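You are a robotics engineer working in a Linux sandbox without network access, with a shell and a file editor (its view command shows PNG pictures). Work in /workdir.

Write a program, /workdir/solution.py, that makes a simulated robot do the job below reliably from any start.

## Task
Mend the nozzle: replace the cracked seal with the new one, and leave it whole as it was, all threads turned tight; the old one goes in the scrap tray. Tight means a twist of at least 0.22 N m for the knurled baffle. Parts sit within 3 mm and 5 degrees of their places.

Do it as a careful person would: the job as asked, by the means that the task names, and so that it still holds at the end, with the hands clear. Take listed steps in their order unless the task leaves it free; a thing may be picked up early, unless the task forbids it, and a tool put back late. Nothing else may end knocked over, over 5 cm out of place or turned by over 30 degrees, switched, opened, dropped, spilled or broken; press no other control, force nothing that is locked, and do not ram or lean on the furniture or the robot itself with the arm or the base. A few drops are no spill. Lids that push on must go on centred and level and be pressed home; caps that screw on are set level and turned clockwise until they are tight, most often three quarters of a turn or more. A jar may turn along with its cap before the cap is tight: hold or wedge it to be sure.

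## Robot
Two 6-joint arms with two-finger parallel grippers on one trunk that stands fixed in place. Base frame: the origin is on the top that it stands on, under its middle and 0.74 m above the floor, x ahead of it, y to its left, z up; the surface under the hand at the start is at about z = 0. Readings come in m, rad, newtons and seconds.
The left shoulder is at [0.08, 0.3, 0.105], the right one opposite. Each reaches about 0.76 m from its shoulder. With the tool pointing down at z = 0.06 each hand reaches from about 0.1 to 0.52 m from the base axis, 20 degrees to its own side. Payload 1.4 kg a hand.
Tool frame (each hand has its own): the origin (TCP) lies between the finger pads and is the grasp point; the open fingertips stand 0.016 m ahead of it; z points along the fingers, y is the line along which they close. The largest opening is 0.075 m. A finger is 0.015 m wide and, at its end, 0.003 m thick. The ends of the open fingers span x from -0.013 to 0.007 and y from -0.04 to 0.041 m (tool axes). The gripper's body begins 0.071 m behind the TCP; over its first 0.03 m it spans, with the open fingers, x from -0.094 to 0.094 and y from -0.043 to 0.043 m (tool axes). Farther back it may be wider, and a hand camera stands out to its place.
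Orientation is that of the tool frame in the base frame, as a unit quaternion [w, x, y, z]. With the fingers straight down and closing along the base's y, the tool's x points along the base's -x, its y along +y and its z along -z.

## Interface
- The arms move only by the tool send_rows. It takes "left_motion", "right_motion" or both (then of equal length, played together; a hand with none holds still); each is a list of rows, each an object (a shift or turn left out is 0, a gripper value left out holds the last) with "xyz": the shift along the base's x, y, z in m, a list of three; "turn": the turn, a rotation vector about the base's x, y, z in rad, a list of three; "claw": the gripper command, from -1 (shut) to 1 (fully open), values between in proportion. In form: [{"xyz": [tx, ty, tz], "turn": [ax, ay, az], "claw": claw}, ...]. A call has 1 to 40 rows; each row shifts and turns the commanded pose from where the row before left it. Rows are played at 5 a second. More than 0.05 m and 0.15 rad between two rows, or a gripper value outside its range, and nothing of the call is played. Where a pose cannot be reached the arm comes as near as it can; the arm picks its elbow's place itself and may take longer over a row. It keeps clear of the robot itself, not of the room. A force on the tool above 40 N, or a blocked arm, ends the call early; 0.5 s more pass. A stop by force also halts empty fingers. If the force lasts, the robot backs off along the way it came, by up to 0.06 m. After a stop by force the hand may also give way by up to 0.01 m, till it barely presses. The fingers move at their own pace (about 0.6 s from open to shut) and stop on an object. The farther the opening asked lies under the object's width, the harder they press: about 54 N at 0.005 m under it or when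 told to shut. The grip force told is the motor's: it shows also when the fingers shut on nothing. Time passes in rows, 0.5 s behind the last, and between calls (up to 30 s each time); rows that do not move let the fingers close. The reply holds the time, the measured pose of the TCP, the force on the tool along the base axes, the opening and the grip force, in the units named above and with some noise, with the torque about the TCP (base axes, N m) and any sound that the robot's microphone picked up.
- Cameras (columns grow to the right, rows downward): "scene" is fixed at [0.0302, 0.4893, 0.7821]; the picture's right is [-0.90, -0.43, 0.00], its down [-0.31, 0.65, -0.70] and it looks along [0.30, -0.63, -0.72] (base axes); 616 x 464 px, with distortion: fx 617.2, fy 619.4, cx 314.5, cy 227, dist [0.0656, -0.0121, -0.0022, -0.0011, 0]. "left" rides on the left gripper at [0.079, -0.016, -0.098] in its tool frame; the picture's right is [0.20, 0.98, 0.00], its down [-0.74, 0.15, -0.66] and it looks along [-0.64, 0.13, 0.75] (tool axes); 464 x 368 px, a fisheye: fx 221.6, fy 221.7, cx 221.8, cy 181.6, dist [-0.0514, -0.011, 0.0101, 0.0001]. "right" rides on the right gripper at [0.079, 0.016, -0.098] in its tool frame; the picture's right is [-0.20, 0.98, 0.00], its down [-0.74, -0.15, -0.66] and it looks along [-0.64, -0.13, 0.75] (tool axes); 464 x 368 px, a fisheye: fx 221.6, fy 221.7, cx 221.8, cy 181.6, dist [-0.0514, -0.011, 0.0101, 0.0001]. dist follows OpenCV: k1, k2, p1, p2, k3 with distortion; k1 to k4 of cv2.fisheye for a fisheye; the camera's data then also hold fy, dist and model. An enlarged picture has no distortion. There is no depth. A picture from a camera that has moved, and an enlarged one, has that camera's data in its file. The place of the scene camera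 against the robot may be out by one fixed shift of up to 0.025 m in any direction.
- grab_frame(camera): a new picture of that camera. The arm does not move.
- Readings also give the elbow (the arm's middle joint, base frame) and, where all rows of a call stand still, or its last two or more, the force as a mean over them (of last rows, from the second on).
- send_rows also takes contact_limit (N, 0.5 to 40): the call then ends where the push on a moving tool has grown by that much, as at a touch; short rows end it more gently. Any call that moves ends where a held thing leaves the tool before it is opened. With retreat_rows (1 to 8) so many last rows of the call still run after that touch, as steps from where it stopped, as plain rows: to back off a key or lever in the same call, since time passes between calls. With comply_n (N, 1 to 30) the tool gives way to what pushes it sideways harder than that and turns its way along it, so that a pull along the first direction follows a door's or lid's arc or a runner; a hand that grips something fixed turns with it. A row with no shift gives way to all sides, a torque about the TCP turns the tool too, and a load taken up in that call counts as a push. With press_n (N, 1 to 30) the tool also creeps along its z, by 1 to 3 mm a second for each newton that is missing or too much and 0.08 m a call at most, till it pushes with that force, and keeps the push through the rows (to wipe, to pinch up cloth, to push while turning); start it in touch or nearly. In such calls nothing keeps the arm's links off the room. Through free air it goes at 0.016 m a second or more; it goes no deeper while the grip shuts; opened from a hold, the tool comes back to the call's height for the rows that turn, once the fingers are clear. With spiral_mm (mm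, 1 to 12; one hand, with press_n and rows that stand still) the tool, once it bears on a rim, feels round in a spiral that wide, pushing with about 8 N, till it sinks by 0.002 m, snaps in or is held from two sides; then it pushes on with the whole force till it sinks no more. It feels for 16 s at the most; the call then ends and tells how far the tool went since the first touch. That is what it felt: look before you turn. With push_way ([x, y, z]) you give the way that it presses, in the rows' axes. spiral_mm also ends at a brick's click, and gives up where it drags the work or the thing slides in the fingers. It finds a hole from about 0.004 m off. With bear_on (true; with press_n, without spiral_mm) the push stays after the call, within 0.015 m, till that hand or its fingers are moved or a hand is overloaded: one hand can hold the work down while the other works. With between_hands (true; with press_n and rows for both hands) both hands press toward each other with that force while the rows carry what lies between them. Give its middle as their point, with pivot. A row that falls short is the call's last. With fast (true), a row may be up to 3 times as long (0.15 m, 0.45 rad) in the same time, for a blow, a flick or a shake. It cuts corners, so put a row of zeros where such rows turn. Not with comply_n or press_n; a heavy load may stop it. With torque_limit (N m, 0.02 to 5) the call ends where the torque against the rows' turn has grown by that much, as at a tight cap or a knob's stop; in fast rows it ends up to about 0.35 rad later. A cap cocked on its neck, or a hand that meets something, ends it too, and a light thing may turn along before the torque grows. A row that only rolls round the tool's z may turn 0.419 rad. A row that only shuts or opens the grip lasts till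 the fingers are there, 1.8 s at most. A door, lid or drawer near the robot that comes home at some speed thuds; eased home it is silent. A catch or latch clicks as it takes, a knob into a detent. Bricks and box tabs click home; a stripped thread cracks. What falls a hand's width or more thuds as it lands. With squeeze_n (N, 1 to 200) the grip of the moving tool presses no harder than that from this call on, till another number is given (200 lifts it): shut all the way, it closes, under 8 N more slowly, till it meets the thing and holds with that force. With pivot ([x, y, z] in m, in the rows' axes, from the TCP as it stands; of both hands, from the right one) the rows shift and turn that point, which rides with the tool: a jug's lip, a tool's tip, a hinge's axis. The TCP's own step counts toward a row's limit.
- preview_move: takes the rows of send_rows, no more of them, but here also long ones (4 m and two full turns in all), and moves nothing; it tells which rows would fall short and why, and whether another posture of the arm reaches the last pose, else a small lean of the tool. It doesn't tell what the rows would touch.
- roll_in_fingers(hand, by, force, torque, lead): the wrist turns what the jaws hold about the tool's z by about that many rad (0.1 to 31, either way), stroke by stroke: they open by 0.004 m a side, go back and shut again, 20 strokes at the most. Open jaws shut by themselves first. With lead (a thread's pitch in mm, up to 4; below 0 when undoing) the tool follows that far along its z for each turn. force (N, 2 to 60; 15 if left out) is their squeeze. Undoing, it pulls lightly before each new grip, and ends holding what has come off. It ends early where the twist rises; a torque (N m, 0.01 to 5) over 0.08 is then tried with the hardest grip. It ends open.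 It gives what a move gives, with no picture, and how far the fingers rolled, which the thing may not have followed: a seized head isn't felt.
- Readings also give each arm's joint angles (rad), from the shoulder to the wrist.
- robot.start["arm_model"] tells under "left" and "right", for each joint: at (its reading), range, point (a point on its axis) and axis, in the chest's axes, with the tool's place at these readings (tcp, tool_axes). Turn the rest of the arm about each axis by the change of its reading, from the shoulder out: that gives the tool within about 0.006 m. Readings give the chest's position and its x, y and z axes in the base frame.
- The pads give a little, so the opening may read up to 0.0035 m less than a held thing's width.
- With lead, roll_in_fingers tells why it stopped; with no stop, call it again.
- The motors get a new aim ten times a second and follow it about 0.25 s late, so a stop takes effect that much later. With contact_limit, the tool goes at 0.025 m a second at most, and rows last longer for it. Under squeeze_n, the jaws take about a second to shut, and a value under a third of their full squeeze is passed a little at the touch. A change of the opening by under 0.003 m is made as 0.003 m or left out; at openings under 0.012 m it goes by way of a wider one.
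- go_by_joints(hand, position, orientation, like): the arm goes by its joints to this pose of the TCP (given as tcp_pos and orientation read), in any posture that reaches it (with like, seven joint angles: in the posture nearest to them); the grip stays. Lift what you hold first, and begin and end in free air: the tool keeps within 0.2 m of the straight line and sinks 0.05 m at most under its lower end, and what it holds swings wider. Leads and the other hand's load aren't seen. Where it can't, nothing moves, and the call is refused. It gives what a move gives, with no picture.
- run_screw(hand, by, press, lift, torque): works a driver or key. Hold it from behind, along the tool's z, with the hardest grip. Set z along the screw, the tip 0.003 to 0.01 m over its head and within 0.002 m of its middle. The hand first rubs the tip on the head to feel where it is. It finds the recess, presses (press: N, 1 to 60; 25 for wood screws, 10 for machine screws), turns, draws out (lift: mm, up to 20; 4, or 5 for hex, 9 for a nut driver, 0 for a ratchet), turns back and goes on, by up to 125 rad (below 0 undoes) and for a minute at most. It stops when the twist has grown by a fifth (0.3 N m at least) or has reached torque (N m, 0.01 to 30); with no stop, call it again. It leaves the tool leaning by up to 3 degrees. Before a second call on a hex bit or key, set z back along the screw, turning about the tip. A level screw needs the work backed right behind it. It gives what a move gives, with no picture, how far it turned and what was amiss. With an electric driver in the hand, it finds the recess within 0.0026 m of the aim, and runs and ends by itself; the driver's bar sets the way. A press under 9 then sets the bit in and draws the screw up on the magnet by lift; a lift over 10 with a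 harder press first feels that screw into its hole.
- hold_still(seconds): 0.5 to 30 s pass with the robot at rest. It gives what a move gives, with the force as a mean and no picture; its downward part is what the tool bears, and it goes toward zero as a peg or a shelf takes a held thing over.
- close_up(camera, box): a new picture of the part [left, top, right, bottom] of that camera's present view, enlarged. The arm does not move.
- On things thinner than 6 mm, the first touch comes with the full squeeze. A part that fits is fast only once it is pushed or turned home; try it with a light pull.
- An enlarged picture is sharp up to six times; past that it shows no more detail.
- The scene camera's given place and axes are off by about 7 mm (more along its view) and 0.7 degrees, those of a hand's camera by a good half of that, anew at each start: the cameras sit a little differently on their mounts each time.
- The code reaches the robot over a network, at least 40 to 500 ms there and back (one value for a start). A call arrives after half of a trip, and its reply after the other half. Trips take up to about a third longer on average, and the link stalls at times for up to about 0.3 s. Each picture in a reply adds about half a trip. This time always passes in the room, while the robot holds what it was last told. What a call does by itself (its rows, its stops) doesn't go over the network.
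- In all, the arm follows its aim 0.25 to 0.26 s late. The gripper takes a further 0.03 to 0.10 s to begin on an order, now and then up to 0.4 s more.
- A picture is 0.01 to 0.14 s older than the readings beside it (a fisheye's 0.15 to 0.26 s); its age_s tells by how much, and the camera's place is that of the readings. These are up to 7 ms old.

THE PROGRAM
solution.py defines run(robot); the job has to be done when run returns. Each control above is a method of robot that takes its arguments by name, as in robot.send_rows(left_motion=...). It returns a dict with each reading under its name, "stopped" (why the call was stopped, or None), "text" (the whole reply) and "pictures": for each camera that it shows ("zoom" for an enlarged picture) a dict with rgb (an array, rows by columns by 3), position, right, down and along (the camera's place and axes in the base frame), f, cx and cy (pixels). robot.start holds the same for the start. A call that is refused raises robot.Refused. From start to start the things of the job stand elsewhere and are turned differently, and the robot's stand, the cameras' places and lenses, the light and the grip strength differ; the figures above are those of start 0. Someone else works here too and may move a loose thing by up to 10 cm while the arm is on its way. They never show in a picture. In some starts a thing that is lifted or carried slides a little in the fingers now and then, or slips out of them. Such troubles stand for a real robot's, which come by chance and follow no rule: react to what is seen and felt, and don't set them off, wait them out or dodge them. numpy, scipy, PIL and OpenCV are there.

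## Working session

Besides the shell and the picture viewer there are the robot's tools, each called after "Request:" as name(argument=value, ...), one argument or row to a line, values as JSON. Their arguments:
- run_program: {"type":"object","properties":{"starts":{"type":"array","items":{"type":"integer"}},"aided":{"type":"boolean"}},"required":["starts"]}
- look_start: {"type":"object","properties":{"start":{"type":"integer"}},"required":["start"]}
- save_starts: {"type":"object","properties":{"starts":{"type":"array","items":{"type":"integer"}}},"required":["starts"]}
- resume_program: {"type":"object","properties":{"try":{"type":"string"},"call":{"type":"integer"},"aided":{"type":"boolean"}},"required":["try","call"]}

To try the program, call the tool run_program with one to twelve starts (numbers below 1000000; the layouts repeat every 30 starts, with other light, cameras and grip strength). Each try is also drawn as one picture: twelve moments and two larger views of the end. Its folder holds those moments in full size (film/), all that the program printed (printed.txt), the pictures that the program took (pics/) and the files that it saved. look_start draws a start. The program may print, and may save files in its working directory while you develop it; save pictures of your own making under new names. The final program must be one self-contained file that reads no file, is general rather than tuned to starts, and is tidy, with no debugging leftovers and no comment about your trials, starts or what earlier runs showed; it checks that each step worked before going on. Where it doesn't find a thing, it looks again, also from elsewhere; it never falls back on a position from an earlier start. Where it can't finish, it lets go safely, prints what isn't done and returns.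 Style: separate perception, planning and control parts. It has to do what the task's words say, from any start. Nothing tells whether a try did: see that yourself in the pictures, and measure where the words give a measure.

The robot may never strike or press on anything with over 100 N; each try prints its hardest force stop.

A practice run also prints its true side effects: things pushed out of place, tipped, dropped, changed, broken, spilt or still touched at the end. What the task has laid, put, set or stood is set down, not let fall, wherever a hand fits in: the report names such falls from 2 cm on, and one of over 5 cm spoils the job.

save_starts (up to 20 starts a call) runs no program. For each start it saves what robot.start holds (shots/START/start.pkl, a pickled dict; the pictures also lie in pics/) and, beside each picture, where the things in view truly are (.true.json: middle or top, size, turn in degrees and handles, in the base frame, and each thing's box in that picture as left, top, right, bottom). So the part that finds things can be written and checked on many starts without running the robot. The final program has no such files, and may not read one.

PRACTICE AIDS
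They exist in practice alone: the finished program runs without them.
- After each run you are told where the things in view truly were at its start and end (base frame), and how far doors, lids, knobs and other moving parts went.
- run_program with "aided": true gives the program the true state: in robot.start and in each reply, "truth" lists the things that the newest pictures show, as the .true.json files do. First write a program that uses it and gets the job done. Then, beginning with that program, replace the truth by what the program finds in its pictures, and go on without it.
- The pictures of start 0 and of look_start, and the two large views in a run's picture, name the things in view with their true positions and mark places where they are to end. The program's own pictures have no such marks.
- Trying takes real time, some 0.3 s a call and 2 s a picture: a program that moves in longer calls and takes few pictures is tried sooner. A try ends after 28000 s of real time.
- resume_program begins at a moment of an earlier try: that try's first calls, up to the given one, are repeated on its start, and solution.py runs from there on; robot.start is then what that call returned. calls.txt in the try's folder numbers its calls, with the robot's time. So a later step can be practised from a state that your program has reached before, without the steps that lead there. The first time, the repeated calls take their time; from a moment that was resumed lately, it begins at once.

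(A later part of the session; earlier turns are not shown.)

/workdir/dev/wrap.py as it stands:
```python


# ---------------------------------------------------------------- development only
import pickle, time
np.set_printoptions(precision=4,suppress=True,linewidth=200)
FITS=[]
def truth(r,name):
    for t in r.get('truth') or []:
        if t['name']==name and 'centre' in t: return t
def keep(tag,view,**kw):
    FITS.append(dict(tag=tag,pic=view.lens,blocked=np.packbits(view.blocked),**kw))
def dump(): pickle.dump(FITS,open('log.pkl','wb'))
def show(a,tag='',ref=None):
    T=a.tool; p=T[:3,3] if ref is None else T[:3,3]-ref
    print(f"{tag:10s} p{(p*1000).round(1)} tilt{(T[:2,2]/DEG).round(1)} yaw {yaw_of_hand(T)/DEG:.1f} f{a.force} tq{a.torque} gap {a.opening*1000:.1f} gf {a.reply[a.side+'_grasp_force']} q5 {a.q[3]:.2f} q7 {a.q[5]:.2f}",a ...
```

```bash
cd /workdir && cat mk.sh && wc -l src/*.py dev/*.py && cat src/a_geometry.py src/b_shapes.py src/c_parts.py
```

```text
#!/bin/bash
cd /workdir; cat src/*.py dev/wrap.py "$@" > solution.py; python3 -m py_compile solution.py
  107 src/a_geometry.py
  120 src/b_shapes.py
   62 src/c_parts.py
  128 src/d_fit.py
  216 src/f_arm.py
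   54 dev/base.py
   24 dev/calib.py
   23 dev/e1.py
   10 dev/e2.py
   18 dev/e3.py
   17 dev/e4.py
   11 dev/e5.py
   25 dev/e6.py
   44 dev/e7.py
   12 dev/kin.py
   22 dev/shapes.py
  118 dev/vis.py
   15 dev/wrap.py
 1026 total
"""Replace the cracked seal of a fog nozzle with the new one and put the nozzle together again."""
import itertools

import cv2
import numpy as np
from scipy.spatial.transform import Rotation

# ======================================================================================
# Geometry: poses are 4 x 4 matrices, lengths are in metres and angles in radians
# ======================================================================================

MM = 0.001
DEG = np.pi / 180
X, Y, Z = np.eye(3)


def unit(v):
    return v / (np.linalg.norm(v, axis=-1, keepdims=True) + 1e-12)


def rot(vector):
    return cv2.Rodrigues(np.asarray(vector, float))[0]


def rotvec(R):
    return Rotation.from_matrix(R).as_rotvec()


def pose(R=np.eye(3), p=(0, 0, 0)):
    T = np.eye(4)
    T[:3, :3], T[:3, 3] = R, p
    return T


def shift(x=0.0, y=0.0, z=0.0):
    return pose(p=(x, y, z))


def upright(p, yaw=0.0):
    return pose(rot(Z * yaw), p)


def inv(T):
    return pose(T[:3, :3].T, -T[:3, :3].T @ T[:3, 3])


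def apply(T, points):
    return np.asarray(points) @ T[:3, :3].T + T[:3, 3]


def twist(x):
    return pose(rot(x[3:]), x[:3])


def untwist(T):
    return np.r_[T[:3, 3], rotvec(T[:3, :3])]


def gap_between(T, goal):
    """Shift and turn, in the outer frame's axes, that lead from one pose to another."""
    return np.r_[goal[:3, 3] - T[:3, 3], rotvec(goal[:3, :3] @ T[:3, :3].T)]


def blend(T, goal, share):
    d = gap_between(T, goal) * share
    return pose(rot(d[3:]) @ T[:3, :3], T[:3, 3] + d[:3])


def nearest_rotation(M):
    U, _, Vt = np.linalg.svd(M)
    return U @ Vt


def wrap(angle):
    return (angle + np.pi) % (2 * np.pi) - np.pi


def heading(v):
    return np.arctan2(v[1], v[0])


def tilt_of(T):
    return np.arccos(np.clip(T[2, 2], -1, 1))


def apart(a, b):
    """Distance between two points, seen from above."""
    return float(np.hypot(a[0] - b[0], a[1] - b[1]))


def jacobian(function, size, step=1e-5):
    base = function(np.zeros(size))
    return np.stack([(function(d * step) - base) / step for d in np.eye(size)], -1)


FINGERS_DOWN = pose(np.diag([-1.0, 1.0, -1.0]))


def hand_at(p, yaw):
    """Tool pose with the fingers straight down; the camera looks along yaw."""
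    return upright(p, yaw) @ FINGERS_DOWN


def yaw_of_hand(T):
    return heading(-T[:3, 0])


# ======================================================================================
# Perception, part 1: the shapes of things
# ======================================================================================

# How the colour on the inner side of an outline differs from that on its outer side.
ANY = (0, 0, 0)
DARK = (-0.577, -0.577, -0.577)
LIGHT = (0.577, 0.577, 0.577)
RED = (1, -0.8, -0.2)
ORANGE = (0.7, 0, -0.7)
GOLD = (0.4, 0.4, -0.8)
GREEN = (-0.9, 0.9, 0)


def edge_points(centre, tangent, radius, outward, cue, shown=True):
    """Rows of: centre (3), tangent (3), rounding radius, outward way (3), colour cue (3), shown."""
    n = len(centre)
    tangent, outward, cue = (np.broadcast_to(v, (n, 3)) for v in (tangent, outward, cue))
    return np.c_[centre, tangent, np.full(n, radius), outward, cue, np.broadcast_to(shown, n)]


def edge(a, b, outward, cue, n, radius=0.0, shown=True):
    a, b = np.array(a, float), np.array(b, float)
    along = (np.arange(n)[:, None] + 0.5) / n
    return edge_points(a + along * (b - a), unit(b - a), radius, outward, cue, shown)


def slab_span(start, way, low, high):
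    way = np.where(abs(way) < 1e-9, 1e-9, way)
    a, b = (np.asarray(low) - start) / way, (np.asarray(high) - start) / way
    return np.minimum(a, b), np.maximum(a, b)


def behind_box(eye, points, low, high):
    enter, leave = slab_span(eye, points - eye, low, high)
    return np.minimum(leave.min(1), 1) > np.maximum(enter.max(1), 0)


def behind_tube(eye, points, radius, bore, low, high):
    way = points - eye
    a, b, c = (way[:, :2] ** 2).sum(1) + 1e-15, way[:, :2] @ eye[:2], eye[:2] @ eye[:2]
    square = b * b - a * (c - radius ** 2)
    root = np.sqrt(np.maximum(square, 0))
    enter, leave = slab_span(eye[2], way[:, 2], low, high)
    enter = np.maximum(np.maximum((-b - root) / a, enter), 0)
    leave = np.minimum(np.minimum((-b + root) / a, leave), 1)
    widest = np.maximum(*(a * t * t + 2 * b * t + c for t in (enter, leave)))
    return (square > 0) & (leave > enter) & (widest > bore ** 2)


class Lathe:
    """A round body. Its profile lists corners (radius in mm, height in mm, cue or None), from the
    bottom of the bore round the outside to the top of the bore."""

    def __init__(self, profile, z=0.0, n=56):
        self.corners = np.array([c[:2] for c in profile], float) * MM + [0, z]
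        self.cues = [c[2] for c in profile]
        self.n = n

    def outline(self, eye):
        corners, rows = self.corners, [np.zeros((0, 14))]
        side = unit(np.roll(corners, -1, 0) - corners)
        normal = np.c_[side[:, 1], -side[:, 0]]
        angle = heading(eye) + (np.arange(self.n) + 0.5) * 2 * np.pi / self.n
        radial = np.c_[np.cos(angle), np.sin(angle), 0 * angle]
        tangent = np.c_[-radial[:, 1], radial[:, 0], 0 * angle]
        for i, ((r, z), cue) in enumerate(zip(corners, self.cues)):
            if cue is None:
                continue
            circle = radial * r + Z * z
            before, after = (radial * normal[k, 0] + Z * normal[k, 1] for k in (i - 1, i))
            facing_before, facing_after = (((eye - circle) * n).sum(1) for n in (before, after))
            outward = unit(before * abs(facing_after)[:, None] + after * abs(facing_before)[:, None])
            rows.append(edge_points(circle, tangent, 0, outward, cue, facing_before * facing_after < 0))
            if i + 1 < len(corners) and self.cues[i + 1] and normal[i, 0] > 0.9:
                r1, z1 = corners[i + 1]
                cosine = (r - (eye[2] - z) * normal[i, 1] / normal[i, 0]) / np.hypot(*eye[:2])
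                for sign in (-1, 1):
                    out = rot(Z * (heading(eye) + sign * np.arccos(np.clip(cosine, -1, 1))))[:, 0]
                    rows.append(edge(out * r + Z * z, out * r1 + Z * z1, out, cue,
                                     int((z1 - z) / 0.0026) + 1, shown=abs(cosine) < 1))
        return np.vstack(rows)

    def hides(self, eye, points, grow=-0.4 * MM):
        hidden = np.zeros(len(points), bool)
        bore = min(self.corners[0, 0], self.corners[-1, 0])
        bottom, top = self.corners[:, 1].min() - grow, self.corners[:, 1].max() + grow
        for (r0, z0), (r1, z1) in zip(self.corners[:-1], self.corners[1:]):
            if z1 - z0 > 0.5 * MM:
                radius = (min(r0, r1) if grow < 0 else max(r0, r1)) + grow
                hidden |= behind_tube(eye, points, radius, bore - grow if bore else 0,
                                      max(z0 - max(grow, 0), bottom), min(z1 + max(grow, 0), top))
        return hidden


class Shape:
    """Round bodies and straight edges whose outline can be looked for, and boxes that hide some."""

    def __init__(self, lathes=(), edges=(), boxes=()):
        self.lathes, self.edges, self.boxes = list(lathes), list(edges), boxes

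    def outline(self, eye):
        """Points, tangents, outward normals, cues, visibility and owner (index of the lathe)."""
        groups = [lathe.outline(eye) for lathe in self.lathes] + self.edges
        owner = np.repeat(np.arange(len(groups)), [len(g) for g in groups])
        rows = np.vstack(groups)
        normal = unit(np.cross(rows[:, 3:6], rows[:, :3] - eye))
        normal *= np.where((normal * rows[:, 7:10]).sum(1) < 0, -1, 1)[:, None]
        points = rows[:, :3] + rows[:, 6:7] * normal
        return points, rows[:, 3:6], normal, rows[:, 10:13], (rows[:, 13] > 0) & ~self.hides(eye, points), owner

    def hides(self, eye, points, grow=-0.4 * MM):
        hidden = np.zeros(len(points), bool)
        for lathe in self.lathes:
            hidden |= lathe.hides(eye, points, grow)
        for low, high in self.boxes:
            hidden |= behind_box(eye, points, low, high)
        return hidden


class Part:
    """One part of the stack. Its frame has its origin in the middle of its foot."""

    def __init__(self, name, seat, grip, squeeze, profile):
        self.name, self.seat, self.grip, self.squeeze, self.profile = name, seat, grip, squeeze, profile
        self.radius, self.height = np.array([c[:2] for c in profile]).max(0) * MM
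        self.shape = Shape([Lathe(profile)])


def ring_profile(cue):
    return [(15.7, 0, cue), (22.5, 0, cue), (22.5, 9.8, cue), (21.3, 11, cue), (15.7, 11, cue)]


# name, height of its seat, height of the TCP over its foot in a grip, squeeze (N), profile
OLD_SEAL = Part("cracked seal", 0.036, 0.018, 10, ring_profile(ANY))
NEW_SEAL = Part("new seal", 0.036, 0.018, 10, ring_profile(GREEN))
FLOW_RING = Part("flow ring", 0.047, 0.018, 20, [
    (15.7, 0, DARK), (26, 0, DARK), (26, 12.5, DARK), (23.5, 15, DARK), (15.7, 15, DARK)])
SLEEVE = Part("pattern sleeve", 0.062, 0.026, 20, [
    (15.7, 0, None), (21.5, 0, None), (21.5, 9.8, None), (24.8, 9.8, ORANGE), (28.7, 14, ORANGE),
    (28.7, 29.5, ORANGE), (26.6, 32, ORANGE), (15.7, 32, None)])
TOOTHED_RING = Part("toothed ring", 0.094, 0.018, 20, [
    (15.7, 0, ANY), (24, 0, ANY), (24, 8, ANY), (24, 12, None), (15.7, 12, None)])
BAFFLE = Part("knurled baffle", 0.106, 0.018, 30, [
    (0, 0, None), (18.55, 0, GOLD), (18.55, 13, GOLD), (16, 16, GOLD), (0, 16, None)])

BODY = [(0, 4, None), (27, 4, None), (27, 12, None), (24, 12, None), (24, 36, None), (0, 36, None)]
STEM = [(0, 36, None), (15, 36, None), (15, 104, None), (4, 104, None), (4, 118, None), (0, 118, None)]


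def nozzle_shape(stack):
    """The bolted plate, red bail, body and stem with these parts on it; x runs along the black grip."""
    edges = []
    for s in (-1, 1):
        edges += [edge((-0.068, s * 0.048, 0.002), (0.068, s * 0.048, 0.002), s * Y, DARK, 36, 0.002),
                  edge((s * 0.068, -0.048, 0.002), (s * 0.068, 0.048, 0.002), s * X, DARK, 26, 0.002),
                  edge((-0.06, -0.025, 0.0162), (-0.06, 0.025, 0.0162), s * X, RED, 14, 0.0047)]
        edges += [edge((-0.05, s * 0.033, 0.0176), (-0.01, s * 0.033, 0.023), q * Y, RED, 12, 0.0047)
                  for q in (-1, 1)]
    lathes = [Lathe(part.profile, part.seat) for part in stack] + [Lathe(BODY), Lathe(STEM)]
    return Shape(lathes, edges, [((0.02, -0.012, 0.008), (0.113, 0.012, 0.033))])


# A finger's outline: (x, distance from its pad, z) in the tool frame, in mm.
FINGER = np.array([(-40, 1.45, -23.4), (-6.3, -0.14, 14.6), (6.5, 0.06, 16), (6.5, 2.9, 16),
                   (6.8, 7.6, -11.6), (7, 15, -30)]) * MM


def finger_corners(opening, side):
    return (FINGER + Y * opening / 2) * [1, side, 1]


def fingers_shape(opening):
    edges = []
    for s in (-1, 1):
        root, heel, tip, nail, knee, back = finger_corners(opening, s)
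        edges += [edge(root, heel, -s * Y, DARK, 16), edge(heel, tip, -s * Y, DARK, 7)[:-1],
                  edge(tip, nail, X + Z, DARK, 5)[1:-1], edge(nail, knee, s * Y, DARK, 14),
                  edge(knee, back, s * Y, DARK, 10)]
    return Shape(edges=edges)
```

```bash
cd /workdir && cat src/d_fit.py src/f_arm.py
```

```text
# ======================================================================================
# Perception, part 2: fitting outlines to pictures
# ======================================================================================

class View:
    """A picture with its lens. Points are given in the camera's frame (right, down, along)."""

    def __init__(self, picture):
        self.lens = picture
        self.rgb = picture["rgb"]
        self.height, self.width = self.rgb.shape[:2]
        axes = np.c_[picture["right"], picture["down"], picture["along"]]
        self.pose = pose(nearest_rotation(axes), picture["position"])
        self.smooth = cv2.GaussianBlur(self.rgb.astype(np.float32), (0, 0), 0.7)
        self.level = max(float(np.median(self.smooth)), 30.0)
        self.blocked = np.zeros(self.rgb.shape[:2], np.uint8)

    def pixels(self, points):
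        x, y, z = np.moveaxis(np.asarray(points), -1, 0)
        k = self.lens.get("dist")
        if self.lens.get("model") == "fisheye":
            r = np.hypot(x, y) + 1e-12
            t = np.minimum(np.arctan2(r, z), 1.5)
            t = t * (1 + k[0] * t ** 2 + k[1] * t ** 4 + k[2] * t ** 6 + k[3] * t ** 8)
            u, v = t * x / r, t * y / r
        else:
            u, v = (np.clip(w / np.maximum(z, 1e-3), -3, 3) for w in (x, y))
            if k is not None:
                r2 = np.minimum(u * u + v * v, 1.5)
                gain = 1 + k[0] * r2 + k[1] * r2 ** 2 + k[4] * r2 ** 3
                u, v = (u * gain + 2 * k[2] * u * v + k[3] * (r2 + 2 * u * u),
                        v * gain + k[2] * (r2 + 2 * v * v) + 2 * k[3] * u * v)
        f = self.lens["f"]
        return np.stack([self.lens["cx"] + f * u, self.lens["cy"] + self.lens.get("fy", f) * v], -1)

    def shows(self, uv):
        u, v = np.moveaxis(uv, -1, 0)
        inside = (u > 3) & (v > 3) & (u < self.width - 4) & (v < self.height - 4)
        return inside & (self.blocked[np.where(inside, v, 0).astype(int), np.where(inside, u, 0).astype(int)] == 0)

    def colours(self, uv):
        flat = uv.astype(np.float32).reshape(len(uv), -1, 2)
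        found = cv2.remap(self.smooth, flat[..., 0], flat[..., 1], cv2.INTER_LINEAR, borderMode=cv2.BORDER_REPLICATE)
        return found.reshape(*uv.shape[:-1], 3)

    def block(self, points):
        """Leave out of account what lies within this outline."""
        corners = [self.pixels(np.linspace(a, b, 6)) for a, b in zip(points, np.roll(points, -1, 0))]
        polygon = [np.vstack(corners).round().astype(np.int32)]
        cv2.fillPoly(self.blocked, polygon, 1)
        cv2.polylines(self.blocked, polygon, True, 1, 7)


def project_outline(view, T, points, tangent, normal):
    uv = view.pixels(apply(T, points))
    along = unit(view.pixels(apply(T, points + tangent * 1e-4)) - uv)
    across = np.c_[along[:, 1], -along[:, 0]]
    across *= np.sign(((view.pixels(apply(T, points + normal * 1e-4)) - uv) * across).sum(1))[:, None]
    return uv, along, across


def contrast(view, inner, outer, cue):
    """How well the step between two colours suits the cue."""
    step = (inner - outer) / ((inner + outer).mean(-1, keepdims=True) / 4 + view.level / 2)
    return np.where(cue.any(-1), (step * cue).sum(-1), np.linalg.norm(step, axis=-1))


def trace_edges(view, uv, along, across, cue, reach):
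    """For each point, the distance (pixels) to the likeliest edge across it, and that edge's weight."""
    steps = np.arange(-reach - 1.5, reach + 1.51, 0.5)
    grid = (uv[:, None, None] + across[:, None, None] * steps[:, None, None]
            + along[:, None, None] * np.array([-1.5, 0, 1.5])[:, None])
    colour = view.colours(grid).mean(2)
    strength, steps = contrast(view, colour[:, :-4], colour[:, 4:], cue[:, None]), steps[2:-2]
    left, mid, right = strength[:, :-2], strength[:, 1:-1], strength[:, 2:]
    peak = (mid >= left) & (mid > right) & (mid > 0.05)
    merit = peak * np.sqrt(np.clip(mid, 0, 0.6)) * np.exp(-0.5 * (steps[1:-1] / reach) ** 2)
    best = np.arange(len(uv)), merit.argmax(1)
    found = merit[best] > 0
    bend = np.minimum(left[best] - 2 * mid[best] + right[best], -1e-9)
    offset = steps[1:-1][best[1]] + 0.25 * (left[best] - right[best]) / bend
    return np.where(found, offset, 0), np.where(found, np.minimum(mid[best] / 0.2, 1), 0)


class Fit:
    """The pose T of a shape in the camera's frame that suits both the picture and what was expected.

    spread is the covariance, or the standard deviations, of the expected pose in the shape's frame.
    cover lists other shapes (with their poses) that may hide this one."""

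    def __init__(self, view, shape, expected, spread, reaches=(8, 5, 3, 2, 2), start=None, cover=()):
        prior = np.linalg.inv(spread) if np.ndim(spread) == 2 else np.diag(np.array(spread) ** -2.0)
        T = expected if start is None else start
        for reach in reaches:
            points, tangent, normal, cue, shown, self.owner = shape.outline(inv(T)[:3, 3])
            for other, place in cover:
                shown &= ~other.hides(inv(place)[:3, 3], apply(inv(place) @ T, points), 1.5 * MM)
            uv, along, across = project_outline(view, T, points, tangent, normal)
            shown &= view.shows(uv)
            offset, weight = trace_edges(view, uv, along, across, cue, reach)
            weight = weight * shown
            J = jacobian(lambda d: (view.pixels(apply(T @ twist(d), points)) * across).sum(1), 6)
            away, step = untwist(inv(expected) @ T), np.zeros(6)
            for cut in reach * np.array([1.2, 0.8, 0.6, 0.6]):
                w = weight * np.clip(1 - ((offset - J @ step) / cut) ** 2, 0, 1) ** 2 / max(1, reach / 3) ** 2
                self.information = J.T @ (J * w[:, None])
                step = np.linalg.solve(self.information + prior, J.T @ (w * offset) - prior @ away)
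            T = T @ twist(step)
        self.T, self.shown, self.uv = T, shown, uv
        self.support = weight * (abs(offset - J @ step) < 1)
        self.score = self.support.sum() / max(shown.sum(), 20)

    def score_of(self, index):
        """The share of one round body's visible outline that the picture bears out."""
        own = self.owner == index
        return self.support[own].sum() / max(self.shown[own].sum(), 10)


def best_fit(view, shape, expected, spread, starts, **options):
    fits = (Fit(view, shape, expected, spread, start=start, **options) for start in starts)
    return max(fits, key=lambda fit: fit.score)


def starts_around(T, span, step):
    offsets = np.arange(-span, span + step / 2, step)
    return [T @ shift(x, y) for x, y in itertools.product(offsets, offsets)]


# ======================================================================================
# Control, part 1: one arm with its camera
# ======================================================================================

FULL_OPENING = 0.075


class Trouble(Exception):
    """A step did not work and cannot be made good."""


class Chain:
    """The arm's kinematics, from the model in the first readings."""

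    def __init__(self, start, side):
        model = start["arm_model"][side]
        chest = pose(np.array(start["chest axes"]).T, start["chest position"])
        self.used = [i for i, axis in enumerate(model["axis"]) if any(axis)]
        self.home = np.array(model["at"])[self.used]
        self.range = np.array(model["range"])[self.used]
        self.points = apply(chest, np.array(model["point"])[self.used])
        self.axes = unit(np.array(model["axis"])[self.used]) @ chest[:3, :3].T
        self.tool = chest @ pose(nearest_rotation(np.array(model["tool_axes"]).T), model["tcp"])
        self.base = self.points[0]

    def forward(self, q):
        """The tool's pose, and each joint's point and axis."""
        T, points, axes = np.eye(4), [], []
        for point, axis, angle in zip(self.points, self.axes, q - self.home):
            points.append(apply(T, point))
            axes.append(T[:3, :3] @ axis)
            R = rot(axis * angle)
            T = T @ pose(R, point - R @ point)
        return T @ self.tool, np.array(points), np.array(axes)

    def inverse(self, goal):
        """Joint angles for a pose (joint ranges aside), or None if the arm is too short."""
        q = self.home.copy()
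        swing = wrap(heading(goal[:3, 3] - self.base) - heading(self.tool[:3, 3] - self.base))
        roll = wrap(yaw_of_hand(goal) - yaw_of_hand(self.tool) - swing)
        q[0] += swing * np.sign(self.axes[0, 2])
        q[-1] += roll * np.sign(self.axes[-1, 2])
        for _ in range(40):
            T, points, axes = self.forward(q)
            error = gap_between(T, goal)
            if np.abs(error).max() < 2e-5:
                return q
            J = np.c_[np.cross(axes, T[:3, 3] - points), axes].T
            step = np.linalg.solve(J.T @ J + 1e-5 * np.eye(6), J.T @ error)
            q += step / max(1, np.abs(step).max() / 0.4)
        return None


class Calibration:
    """Kalman estimate of what the readings leave out: joint offsets, joint slack, the camera's seat
    on the hand and the nozzle's place."""

    OFFSET, SLACK, MOUNT, NOZZLE = slice(0, 6), slice(6, 12), slice(12, 18), slice(18, 22)
    SLACK_SPREAD = 0.14 * DEG

    def __init__(self, chain, mount):
        self.chain, self.given_mount, self.first_nozzle = chain, mount, np.eye(4)
        self.state = np.zeros(22)
        self.covariance = np.diag(np.r_[np.array([0.8, 0.8, 1.2, 2, 2, 2]) * DEG, [self.SLACK_SPREAD] * 6,
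                                        [4 * MM] * 3, [0.35 * DEG] * 3, 0.03, 0.03, 1 * MM, 0.2] ** 2)

    def joint_error(self, state=None):
        state = self.state if state is None else state
        return state[self.OFFSET] + state[self.SLACK]

    def tool(self, read, q, state=None):
        """The true pose of the tool at these readings."""
        return self.chain.forward(q + self.joint_error(state))[0] @ inv(self.chain.forward(q)[0]) @ read

    def mount(self, state=None):
        return twist((self.state if state is None else state)[self.MOUNT]) @ self.given_mount

    def nozzle(self, state=None):
        x, y, z, yaw = (self.state if state is None else state)[self.NOZZLE]
        return shift(x, y, z) @ self.first_nozzle @ pose(rot(Z * yaw))

    def expect(self, function):
        """A pose that depends on the state, and its covariance."""
        T = function(self.state)
        J = jacobian(lambda d: untwist(inv(T) @ function(self.state + d)), len(self.state))
        return T, J @ self.covariance @ J.T + 1e-10 * np.eye(6)

    def learn(self, function, fit, slack_only=False):
        """Take in a fit that was made with the expectation for this function."""
        P, state = self.covariance, self.state
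        for _ in range(3):
            def miss(d):
                return untwist(inv(fit.T) @ function(state + d))
            J = jacobian(miss, len(state))
            S = J @ P @ J.T + 1e-10 * np.eye(6)
            gain = P @ J.T @ np.linalg.inv(S)
            state = self.state + gain @ (J @ (state - self.state) - miss(0))
        self.state = state
        if not slack_only:
            self.covariance = P - gain @ (S - np.linalg.inv(np.linalg.inv(S) + fit.information)) @ gain.T

    def forget_slack(self):
        self.state[self.SLACK] = 0
        self.covariance[self.SLACK, :] = self.covariance[:, self.SLACK] = 0
        self.covariance[self.SLACK, self.SLACK] = np.eye(6) * self.SLACK_SPREAD ** 2

    def freeze(self):
        """From now on, pictures only tell the slack."""
        self.covariance[:] = 0
        self.forget_slack()


class Arm:
    """Moves and pictures in true (calibrated) poses."""

    def __init__(self, robot, side):
        self.robot, self.side = robot, side
        self.chain = Chain(robot.start, side)
        self.note(robot.start)
        self.fisheye = View(robot.start["pictures"][side])
        self.calibration = Calibration(self.chain, inv(self.read) @ self.fisheye.pose)

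    def note(self, reply):
        w, x, y, z = reply[self.side + "_orientation"]
        self.read = pose(Rotation.from_quat([x, y, z, w]).as_matrix(), reply[self.side + "_tcp_pos"])
        self.q = np.array(reply[self.side + "_joint angles"])[self.chain.used]
        self.opening = reply[self.side + "_finger_gap"]
        self.force = np.array(reply[self.side + "_force"])
        self.torque = np.array(reply[self.side + "_torque"])
        self.stopped = reply["stopped"]
        self.reply = reply

    @property
    def tool(self):
        return self.calibration.tool(self.read, self.q)

    @property
    def camera(self):
        return self.tool @ self.calibration.mount()

    def bearing(self, p):
        return heading(np.asarray(p)[:2] - self.chain.base[:2])

    def joints_for(self, goal):
        q = self.chain.inverse(goal)
        return None if q is None else q - self.calibration.joint_error()

    def margin(self, goal):
        """How far the joints stay from their limits at this pose."""
        q = self.joints_for(goal)
        return -1.0 if q is None else min((q - self.chain.range[:, 0]).min(), (self.chain.range[:, 1] - q).min())

    def reading_for(self, goal):
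        q = self.joints_for(goal)
        if q is None:
            raise Trouble("a place is out of the arm's reach")
        return self.chain.forward(q)[0]

    def send(self, steps, claw=None, **options):
        rows = [{"xyz": [float(v) for v in step[:3]], "turn": [float(v) for v in step[3:]]} for step in steps]
        if claw is not None:
            rows[0]["claw"] = float(claw)
        for first in range(0, len(rows), 40):
            self.note(self.robot.send_rows(**{self.side + "_motion": rows[first:first + 40]}, **options))
            if self.stopped:
                return False
        return True

    def follow(self, path, stride=0.03, swing=0.12, **options):
        """Go through these poses in straight lines. Tells whether nothing stopped the arm."""
        steps, here, last = [], self.tool, self.read
        for goal in path:
            d = gap_between(here, goal)
            n = int(max(np.linalg.norm(d[:3]) / stride, np.linalg.norm(d[3:]) / swing)) + 1
            for k in range(1, n + 1):
                reading = self.reading_for(blend(here, goal, k / n))
                steps.append(gap_between(last, reading))
                last = reading
            here = goal
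        return self.send(steps, **options)

    def settle(self, goal, within=0.5 * MM, tries=5, **options):
        """Go to a pose and work off what friction leaves over."""
        for _ in range(tries):
            if not self.follow([goal], **options):
                return False
            miss = gap_between(self.tool, goal)
            if np.linalg.norm(miss[:3]) < within and np.linalg.norm(miss[3:5]) < within / 0.1:
                break
        return True

    def set_opening(self, width):
        self.send([np.zeros(6)], claw=np.clip(2 * width / FULL_OPENING - 1, -1, 1))

    def grip(self, squeeze):
        self.send([np.zeros(6)] * 3, claw=-1, squeeze_n=squeeze)

    def look(self, points=None, fingers=True):
        """A picture from the hand: the whole view, or enlarged to these points of the base frame."""
        if points is None:
            view = View(self.robot.grab_frame(camera=self.side)["pictures"][self.side])
        else:
            uv = self.fisheye.pixels(apply(inv(self.camera), points))
            middle = np.clip((uv.min(0) + uv.max(0)) / 2, 60, [self.fisheye.width - 60, self.fisheye.height - 60])
            half = np.clip(np.ptp(uv, axis=0).max() / 2 + 6, 40, 125)
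            low = np.maximum(middle - half, 0)
            high = np.minimum(middle + half, [self.fisheye.width, self.fisheye.height])
            box = [int(v) for v in (*low, *high)]
            view = View(self.robot.close_up(camera=self.side, box=box)["pictures"]["zoom"])
        if fingers:
            for s in (-1, 1):
                root = np.array([(7, s * 36, -57), (-5, 0, -58), (-50, 0, -45)]) * MM + s * Y * self.opening / 2
                view.block(apply(inv(self.calibration.mount()), np.vstack([finger_corners(self.opening, s), root])))
        return view
```

```bash
cd /workdir && cat dev/wrap.py dev/e6.py dev/e7.py tmp/mlog.py; ls runs runs/011_start3 runs/011_start3/film
```

```text
# ---------------------------------------------------------------- development only
import pickle, time
np.set_printoptions(precision=4,suppress=True,linewidth=200)
FITS=[]
def truth(r,name):
    for t in r.get('truth') or []:
        if t['name']==name and 'centre' in t: return t
def keep(tag,view,**kw):
    FITS.append(dict(tag=tag,pic=view.lens,blocked=np.packbits(view.blocked),**kw))
def dump(): pickle.dump(FITS,open('log.pkl','wb'))
def show(a,tag='',ref=None):
    T=a.tool; p=T[:3,3] if ref is None else T[:3,3]-ref
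    print(f"{tag:10s} p{(p*1000).round(1)} tilt{(T[:2,2]/DEG).round(1)} yaw {yaw_of_hand(T)/DEG:.1f} f{a.force} tq{a.torque} gap {a.opening*1000:.1f} gf {a.reply[a.side+'_grasp_force']} q5 {a.q[3]:.2f} q7 {a.q[5]:.2f}",a.stopped or '', [l for l in a.reply['text'].split('\n') if not l.startswith(('left_','right_','chest','time_s','right joints','left joints'))] or '')
def box_points(T,half,z0,z1): return apply(T,list(itertools.product((-half[0],half[0]),(-half[1],half[1]),(z0,z1))))
def learn_mount(a):
    c=a.calibration
    v=a.look(apply(a.tool,np.vstack([finger_corners(a.opening,s)[:5] for s in (-1,1)])),fingers=False)
    fn=lambda s: inv(c.mount(s)); T,S=c.expect(fn)
    f=best_fit(v,fingers_shape(a.opening),T,S,starts_around(T,.007,.007),reaches=(20,12,8,5,3,2,2))
    c.learn(fn,f); print('mount',f.score,c.state[c.MOUNT]*1000); keep('fingers',v,uv=f.uv,shown=f.shown,support=f.support)
def see_nozzle(a,stack,first=False,tag='noz',slack_only=False):
    c=a.calibration; c.forget_slack()
    v=a.look(np.vstack([box_points(c.nozzle(),(.07,.05),0,0),box_points(c.nozzle(),(.02,.02),0.1,.125)]))
    fn=lambda s: inv(c.tool(a.read,a.q,s)@c.mount(s))@c.nozzle(s); T,S=c.expect(fn)
    f=best_fit(v,nozzle_shape(stack),T,S,starts_around(T,.016,.008) if first else [T],reaches=(14,10,6,4,3,2,2) if first else (8,5,3,2,2))
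    old=a.tool; c.learn(fn,f,slack_only); d=gap_between(old,a.tool)
    print(tag,round(f.score,2),np.round([f.score_of(i) for i in range(len(stack))],2),'tool moved',(d[:3]*1000).round(1),(d[3:]/DEG).round(2),'dq',(c.state[:6]/DEG).round(2),'noz',c.nozzle()[:3,3])
    keep(tag,v,uv=f.uv,shown=f.shown,support=f.support,T=f.T,gap=a.opening,mount=c.mount())
def calibrate(robot):
    a=Arm(robot,'right'); c=a.calibration; t=truth(robot.start,'knurled baffle')
    c.first_nozzle=upright([*t['centre'][:2],0],t['yaw']*DEG); N=c.nozzle()[:3,3]; yaw=a.bearing(N); c.covariance[18:,18:]=np.diag([1e-6,1e-6,1e-6,1e-4])
    a.follow([hand_at([0.27,-0.3,0.16],0)]); learn_mount(a)
    stack=[OLD_SEAL,FLOW_RING,SLEEVE,TOOTHED_RING,BAFFLE]; e=rot(Z*yaw)[:,0]
    for k,(r,z,dy) in enumerate(((-.04,.165,0),(-.02,.16,-1.0),(-.02,.16,1.0),(-.09,.10,0),(-0.02,.155,0))):
        if k in (3,4): a.follow([hand_at(N-.09*e+Z*.16,yaw)])
        a.follow([hand_at(N+r*e+Z*z,yaw+dy)]); see_nozzle(a,stack,k==0); N=c.nozzle()[:3,3]
    c.freeze()
    return a,stack,N,yaw
def tr(robot,name):
    t=truth(robot.grab_frame(camera='right'),name); print('   truth',name,t and (t['centre'],t['yaw'],t['tilt']))
def shot(a,tag,P,r=0.032):
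    v=a.look(box_points(shift(*P),(r,r),-r/3,r)); keep(tag,v,cam=a.camera,tool=a.tool,gap=a.opening,mount=a.calibration.mount(),P=P); 
def scene(robot,tag,P,w=52):
    v=View(robot.start['pictures']['scene']); u,w2=v.pixels(apply(inv(v.pose),P))
    keep(tag,View(robot.close_up(camera='scene',box=[int(u-w),int(w2-w*.75),int(u+w),int(w2+w*.75)])['pictures']['zoom']))
def main(robot):
    a,stack,N,yaw=calibrate(robot); c=a.calibration
    H=lambda z,y=0: hand_at(N+Z*z,yaw+y)
    a.settle(H(0.15,-1.3)); a.set_opening(0.055)
    a.settle(H(0.135,-1.3),stride=.005); z=0.124
    for stroke in range(14):
        a.settle(H(z,-1.3),stride=.005); a.grip(40)
        z+=1.25*MM*2.6/6.283
        a.follow([H(z,1.3)]); z0=a.tool[2,3]
        a.send([[0,0,0.002,0,0,0]]*3,contact_limit=8); show(a,f'pull{stroke}',N); tr(robot,'knurled baffle')
        if a.tool[2,3]-z0>0.003: break
        a.follow([H(z,1.3)]); a.set_opening(0.05)
    spots=[a.chain.base*[1,1,0]+r*rot(Z*b)[:,0] for r,b in ((.30,-1.0),(.30,-1.35),(.2,-1.0),(.2,-1.5),(.3,1.35))]
    for k,part in enumerate(stack[::-1]):
        if k:
            a.set_opening(min(.075,2*part.radius+0.018))
            a.settle(H(0.15)); see_nozzle(a,stack[:5-k],slack_only=True); shot(a,'top '+part.name,N+Z*.1)
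            scene(robot,'stem',N+Z*.085)
            a.settle(H(part.seat+part.grip+.012),stride=.01); a.settle(H(part.seat+part.grip),stride=.004); show(a,'at',N); see_nozzle(a,stack[:5-k],slack_only=True)
            a.grip(part.squeeze); show(a,'grip',N)
            for z in np.arange(part.seat+part.grip+.012,0.135,0.012):
                a.follow([H(z)],stride=.004); show(a,'lift',N)
        a.follow([H(0.128+part.grip,1.3*(k==0))],stride=.005); a.settle(H(0.128+part.grip)); show(a,'off',N); tr(robot,part.name)
        shot(a,'hand '+part.name,a.tool[:3,3]-Z*part.grip); see_nozzle(a,stack[:4-k],slack_only=True)
        S=spots[k]; b=a.bearing(S); r0=apart(N,a.chain.base); r1=apart(S,a.chain.base)
        arc=lambda t,z: hand_at(a.chain.base*[1,1,0]+(r0+(r1-r0)*t)*rot(Z*(yaw+(b-yaw)*t))[:,0]+Z*z,yaw+(b-yaw)*t)
        a.follow([arc(t,0.15) for t in (.25,.5,.75,1)]+[arc(1,0.08)]); shot(a,'hand2 '+part.name,a.tool[:3,3]-Z*part.grip)
        a.settle(arc(1,part.grip+0.01)); a.settle(arc(1,part.grip),stride=.003,tries=2); show(a,'set',S); tr(robot,part.name)
        a.set_opening(.075); a.follow([arc(1,0.06)],stride=.01); shot(a,'table '+part.name,S); tr(robot,part.name); print('   spot',S)
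        a.follow([arc(1,0.09)@shift(.05)]); shot(a,'table '+part.name,S);  a.follow([arc(1,0.09)@shift(-.05)]); shot(a,'table '+part.name,S)
        a.follow([arc(t,0.15) for t in (1,.75,.5,.25,0)])
    for z,r,y in ((.15,0,0),(.15,-.05,0),(.15,0,1),(.15,0,-1),(.1,0,0),(.06,0,0)):
        a.follow([H(z,y)@shift(-r)]); see_nozzle(a,[],slack_only=True)
    a.follow([H(.15)]); scene(robot,'stem',N+Z*.085); a.follow([H(.15)@shift(.1)]); scene(robot,'stem',N+Z*.085)
def run(robot):
    try: main(robot)
    finally: dump()
import sys,pickle,numpy as np,cv2
# usage: mlog.py log.pkl cols [indices]
L=pickle.load(open(sys.argv[1],'rb')); cols=int(sys.argv[2])
idx=[int(a) for a in sys.argv[3:]] or range(len(L))
ims=[]
for i in idx:
    im=L[i]['pic']['rgb'][:,:,::-1]
    c=np.zeros((464,616,3),np.uint8); s=min(616/im.shape[1],464/im.shape[0]); im=cv2.resize(im,None,fx=s,fy=s,interpolation=cv2.INTER_CUBIC)
    c[:im.shape[0],:im.shape[1]]=im[:464,:616]; cv2.putText(c,f"{i} {L[i]['tag']}",(5,20),0,0.6,(255,255,0),2); ims.append(c)
while len(ims)%cols: ims.append(ims[0]*0)
cv2.imwrite('/workdir/tmp/a.png',np.vstack([np.hstack(ims[k:k+cols]) for k in range(0,len(ims),cols)]))
runs:
003_start29
004_start29
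005_start10
005_start16
005_start3
006_start10
006_start29
006_start3
007_start10
007_start29
007_start3
008_start16
009_start0
009_start12
009_start17
009_start21
009_start24
009_start28
010_start29
011_start3

runs/011_start3:
calls.txt
film
film.png
log.pkl
pics
printed.txt
solution.py

runs/011_start3/film:
00_0s.png
01_29s.png
02_51s.png
03_75s.png
04_106s.png
05_135s.png
06_172s.png
07_203s.png
08_255s.png
09_323s.png
10_379s.png
11_460s.png
```

View /workdir/runs/011_start3/film.png

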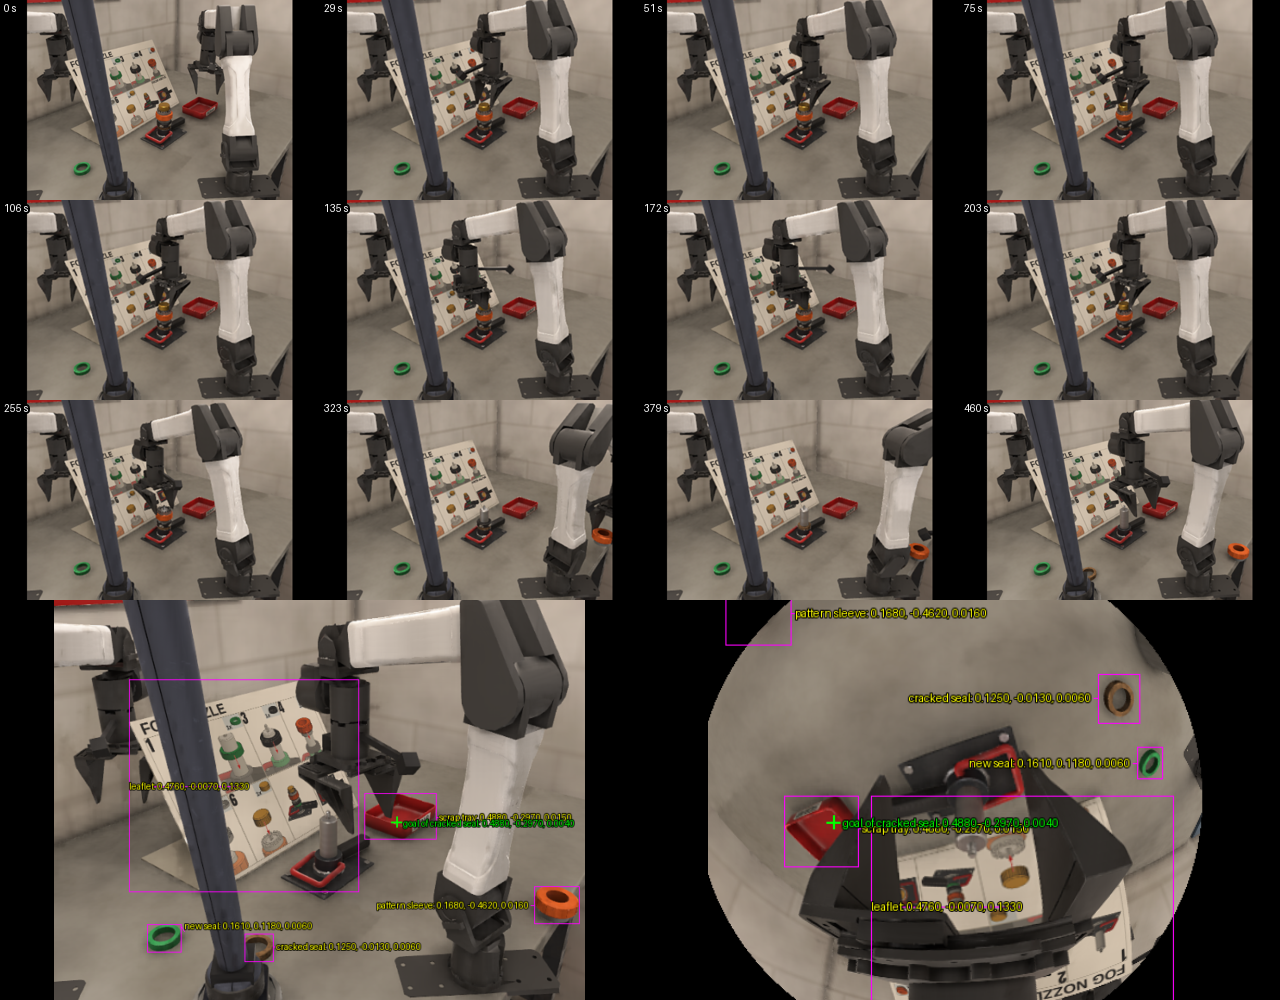

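```bash
cd /workdir && python3 -c "
import pickle
L=pickle.load(open('runs/011_start3/log.pkl','rb'))
print([(i,l['tag']) for i,l in enumerate(L)])
"
```

```text
[(0, 'fingers'), (1, 'noz'), (2, 'noz'), (3, 'noz'), (4, 'noz'), (5, 'noz'), (6, 'hand knurled baffle'), (7, 'noz'), (8, 'hand2 knurled baffle'), (9, 'table knurled baffle'), (10, 'table knurled baffle'), (11, 'table knurled baffle'), (12, 'noz'), (13, 'top toothed ring'), (14, 'stem'), (15, 'noz'), (16, 'hand toothed ring'), (17, 'noz'), (18, 'hand2 toothed ring'), (19, 'table toothed ring'), (20, 'table toothed ring'), (21, 'table toothed ring'), (22, 'noz'), (23, 'top pattern sleeve'), (24, 'stem'), (25, 'noz'), (26, 'hand pattern sleeve'), (27, 'noz'), (28, 'hand2 pattern sleeve'), (29, 'table pattern sleeve'), (30, 'table pattern sleeve'), (31, 'table pattern sleeve'), (32, 'noz'), (33, 'top flow ring'), (34, 'stem'), (35, 'noz'), (36, 'hand flow ring'), (37, 'noz'), (38, 'hand2 flow ring'), (39, 'table flow ring'), (40, 'table flow ring'), (41, 'table flow ring'), (42, 'noz'), (43, 'top cracked seal'), (44, 'stem'), (45, 'noz'), (46, 'hand cracked seal'), (47, 'noz'), (48, 'hand2 cracked seal'), (49, 'table cracked seal'), (50, 'table cracked seal'), (51, 'table cracked seal'), (52, 'noz'), (53, 'noz'), (54, 'noz'), (55, 'noz'), (56, 'noz'), (57, 'noz'), (58, 'stem'), (59, 'stem')]
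```

```bash
cd /workdir && python3 tmp/mlog.py runs/011_start3/log.pkl 3 6 7 8 9 12 13 14 15 16 && cp tmp/a.png tmp/a1.png && python3 tmp/mlog.py runs/011_start3/log.pkl 3 17 18 22 23 24 25 26 27 28 && cp tmp/a.png tmp/a2.png && python3 tmp/mlog.py runs/011_start3/log.pkl 3 29 30 32 33 34 35 36 38 42  && cp tmp/a.png tmp/a3.png && python3 tmp/mlog.py runs/011_start3/log.pkl 3 43 44 46 48 49 50 52 53 58  && cp tmp/a.png tmp/a4.png
```

```text
(no output)
```

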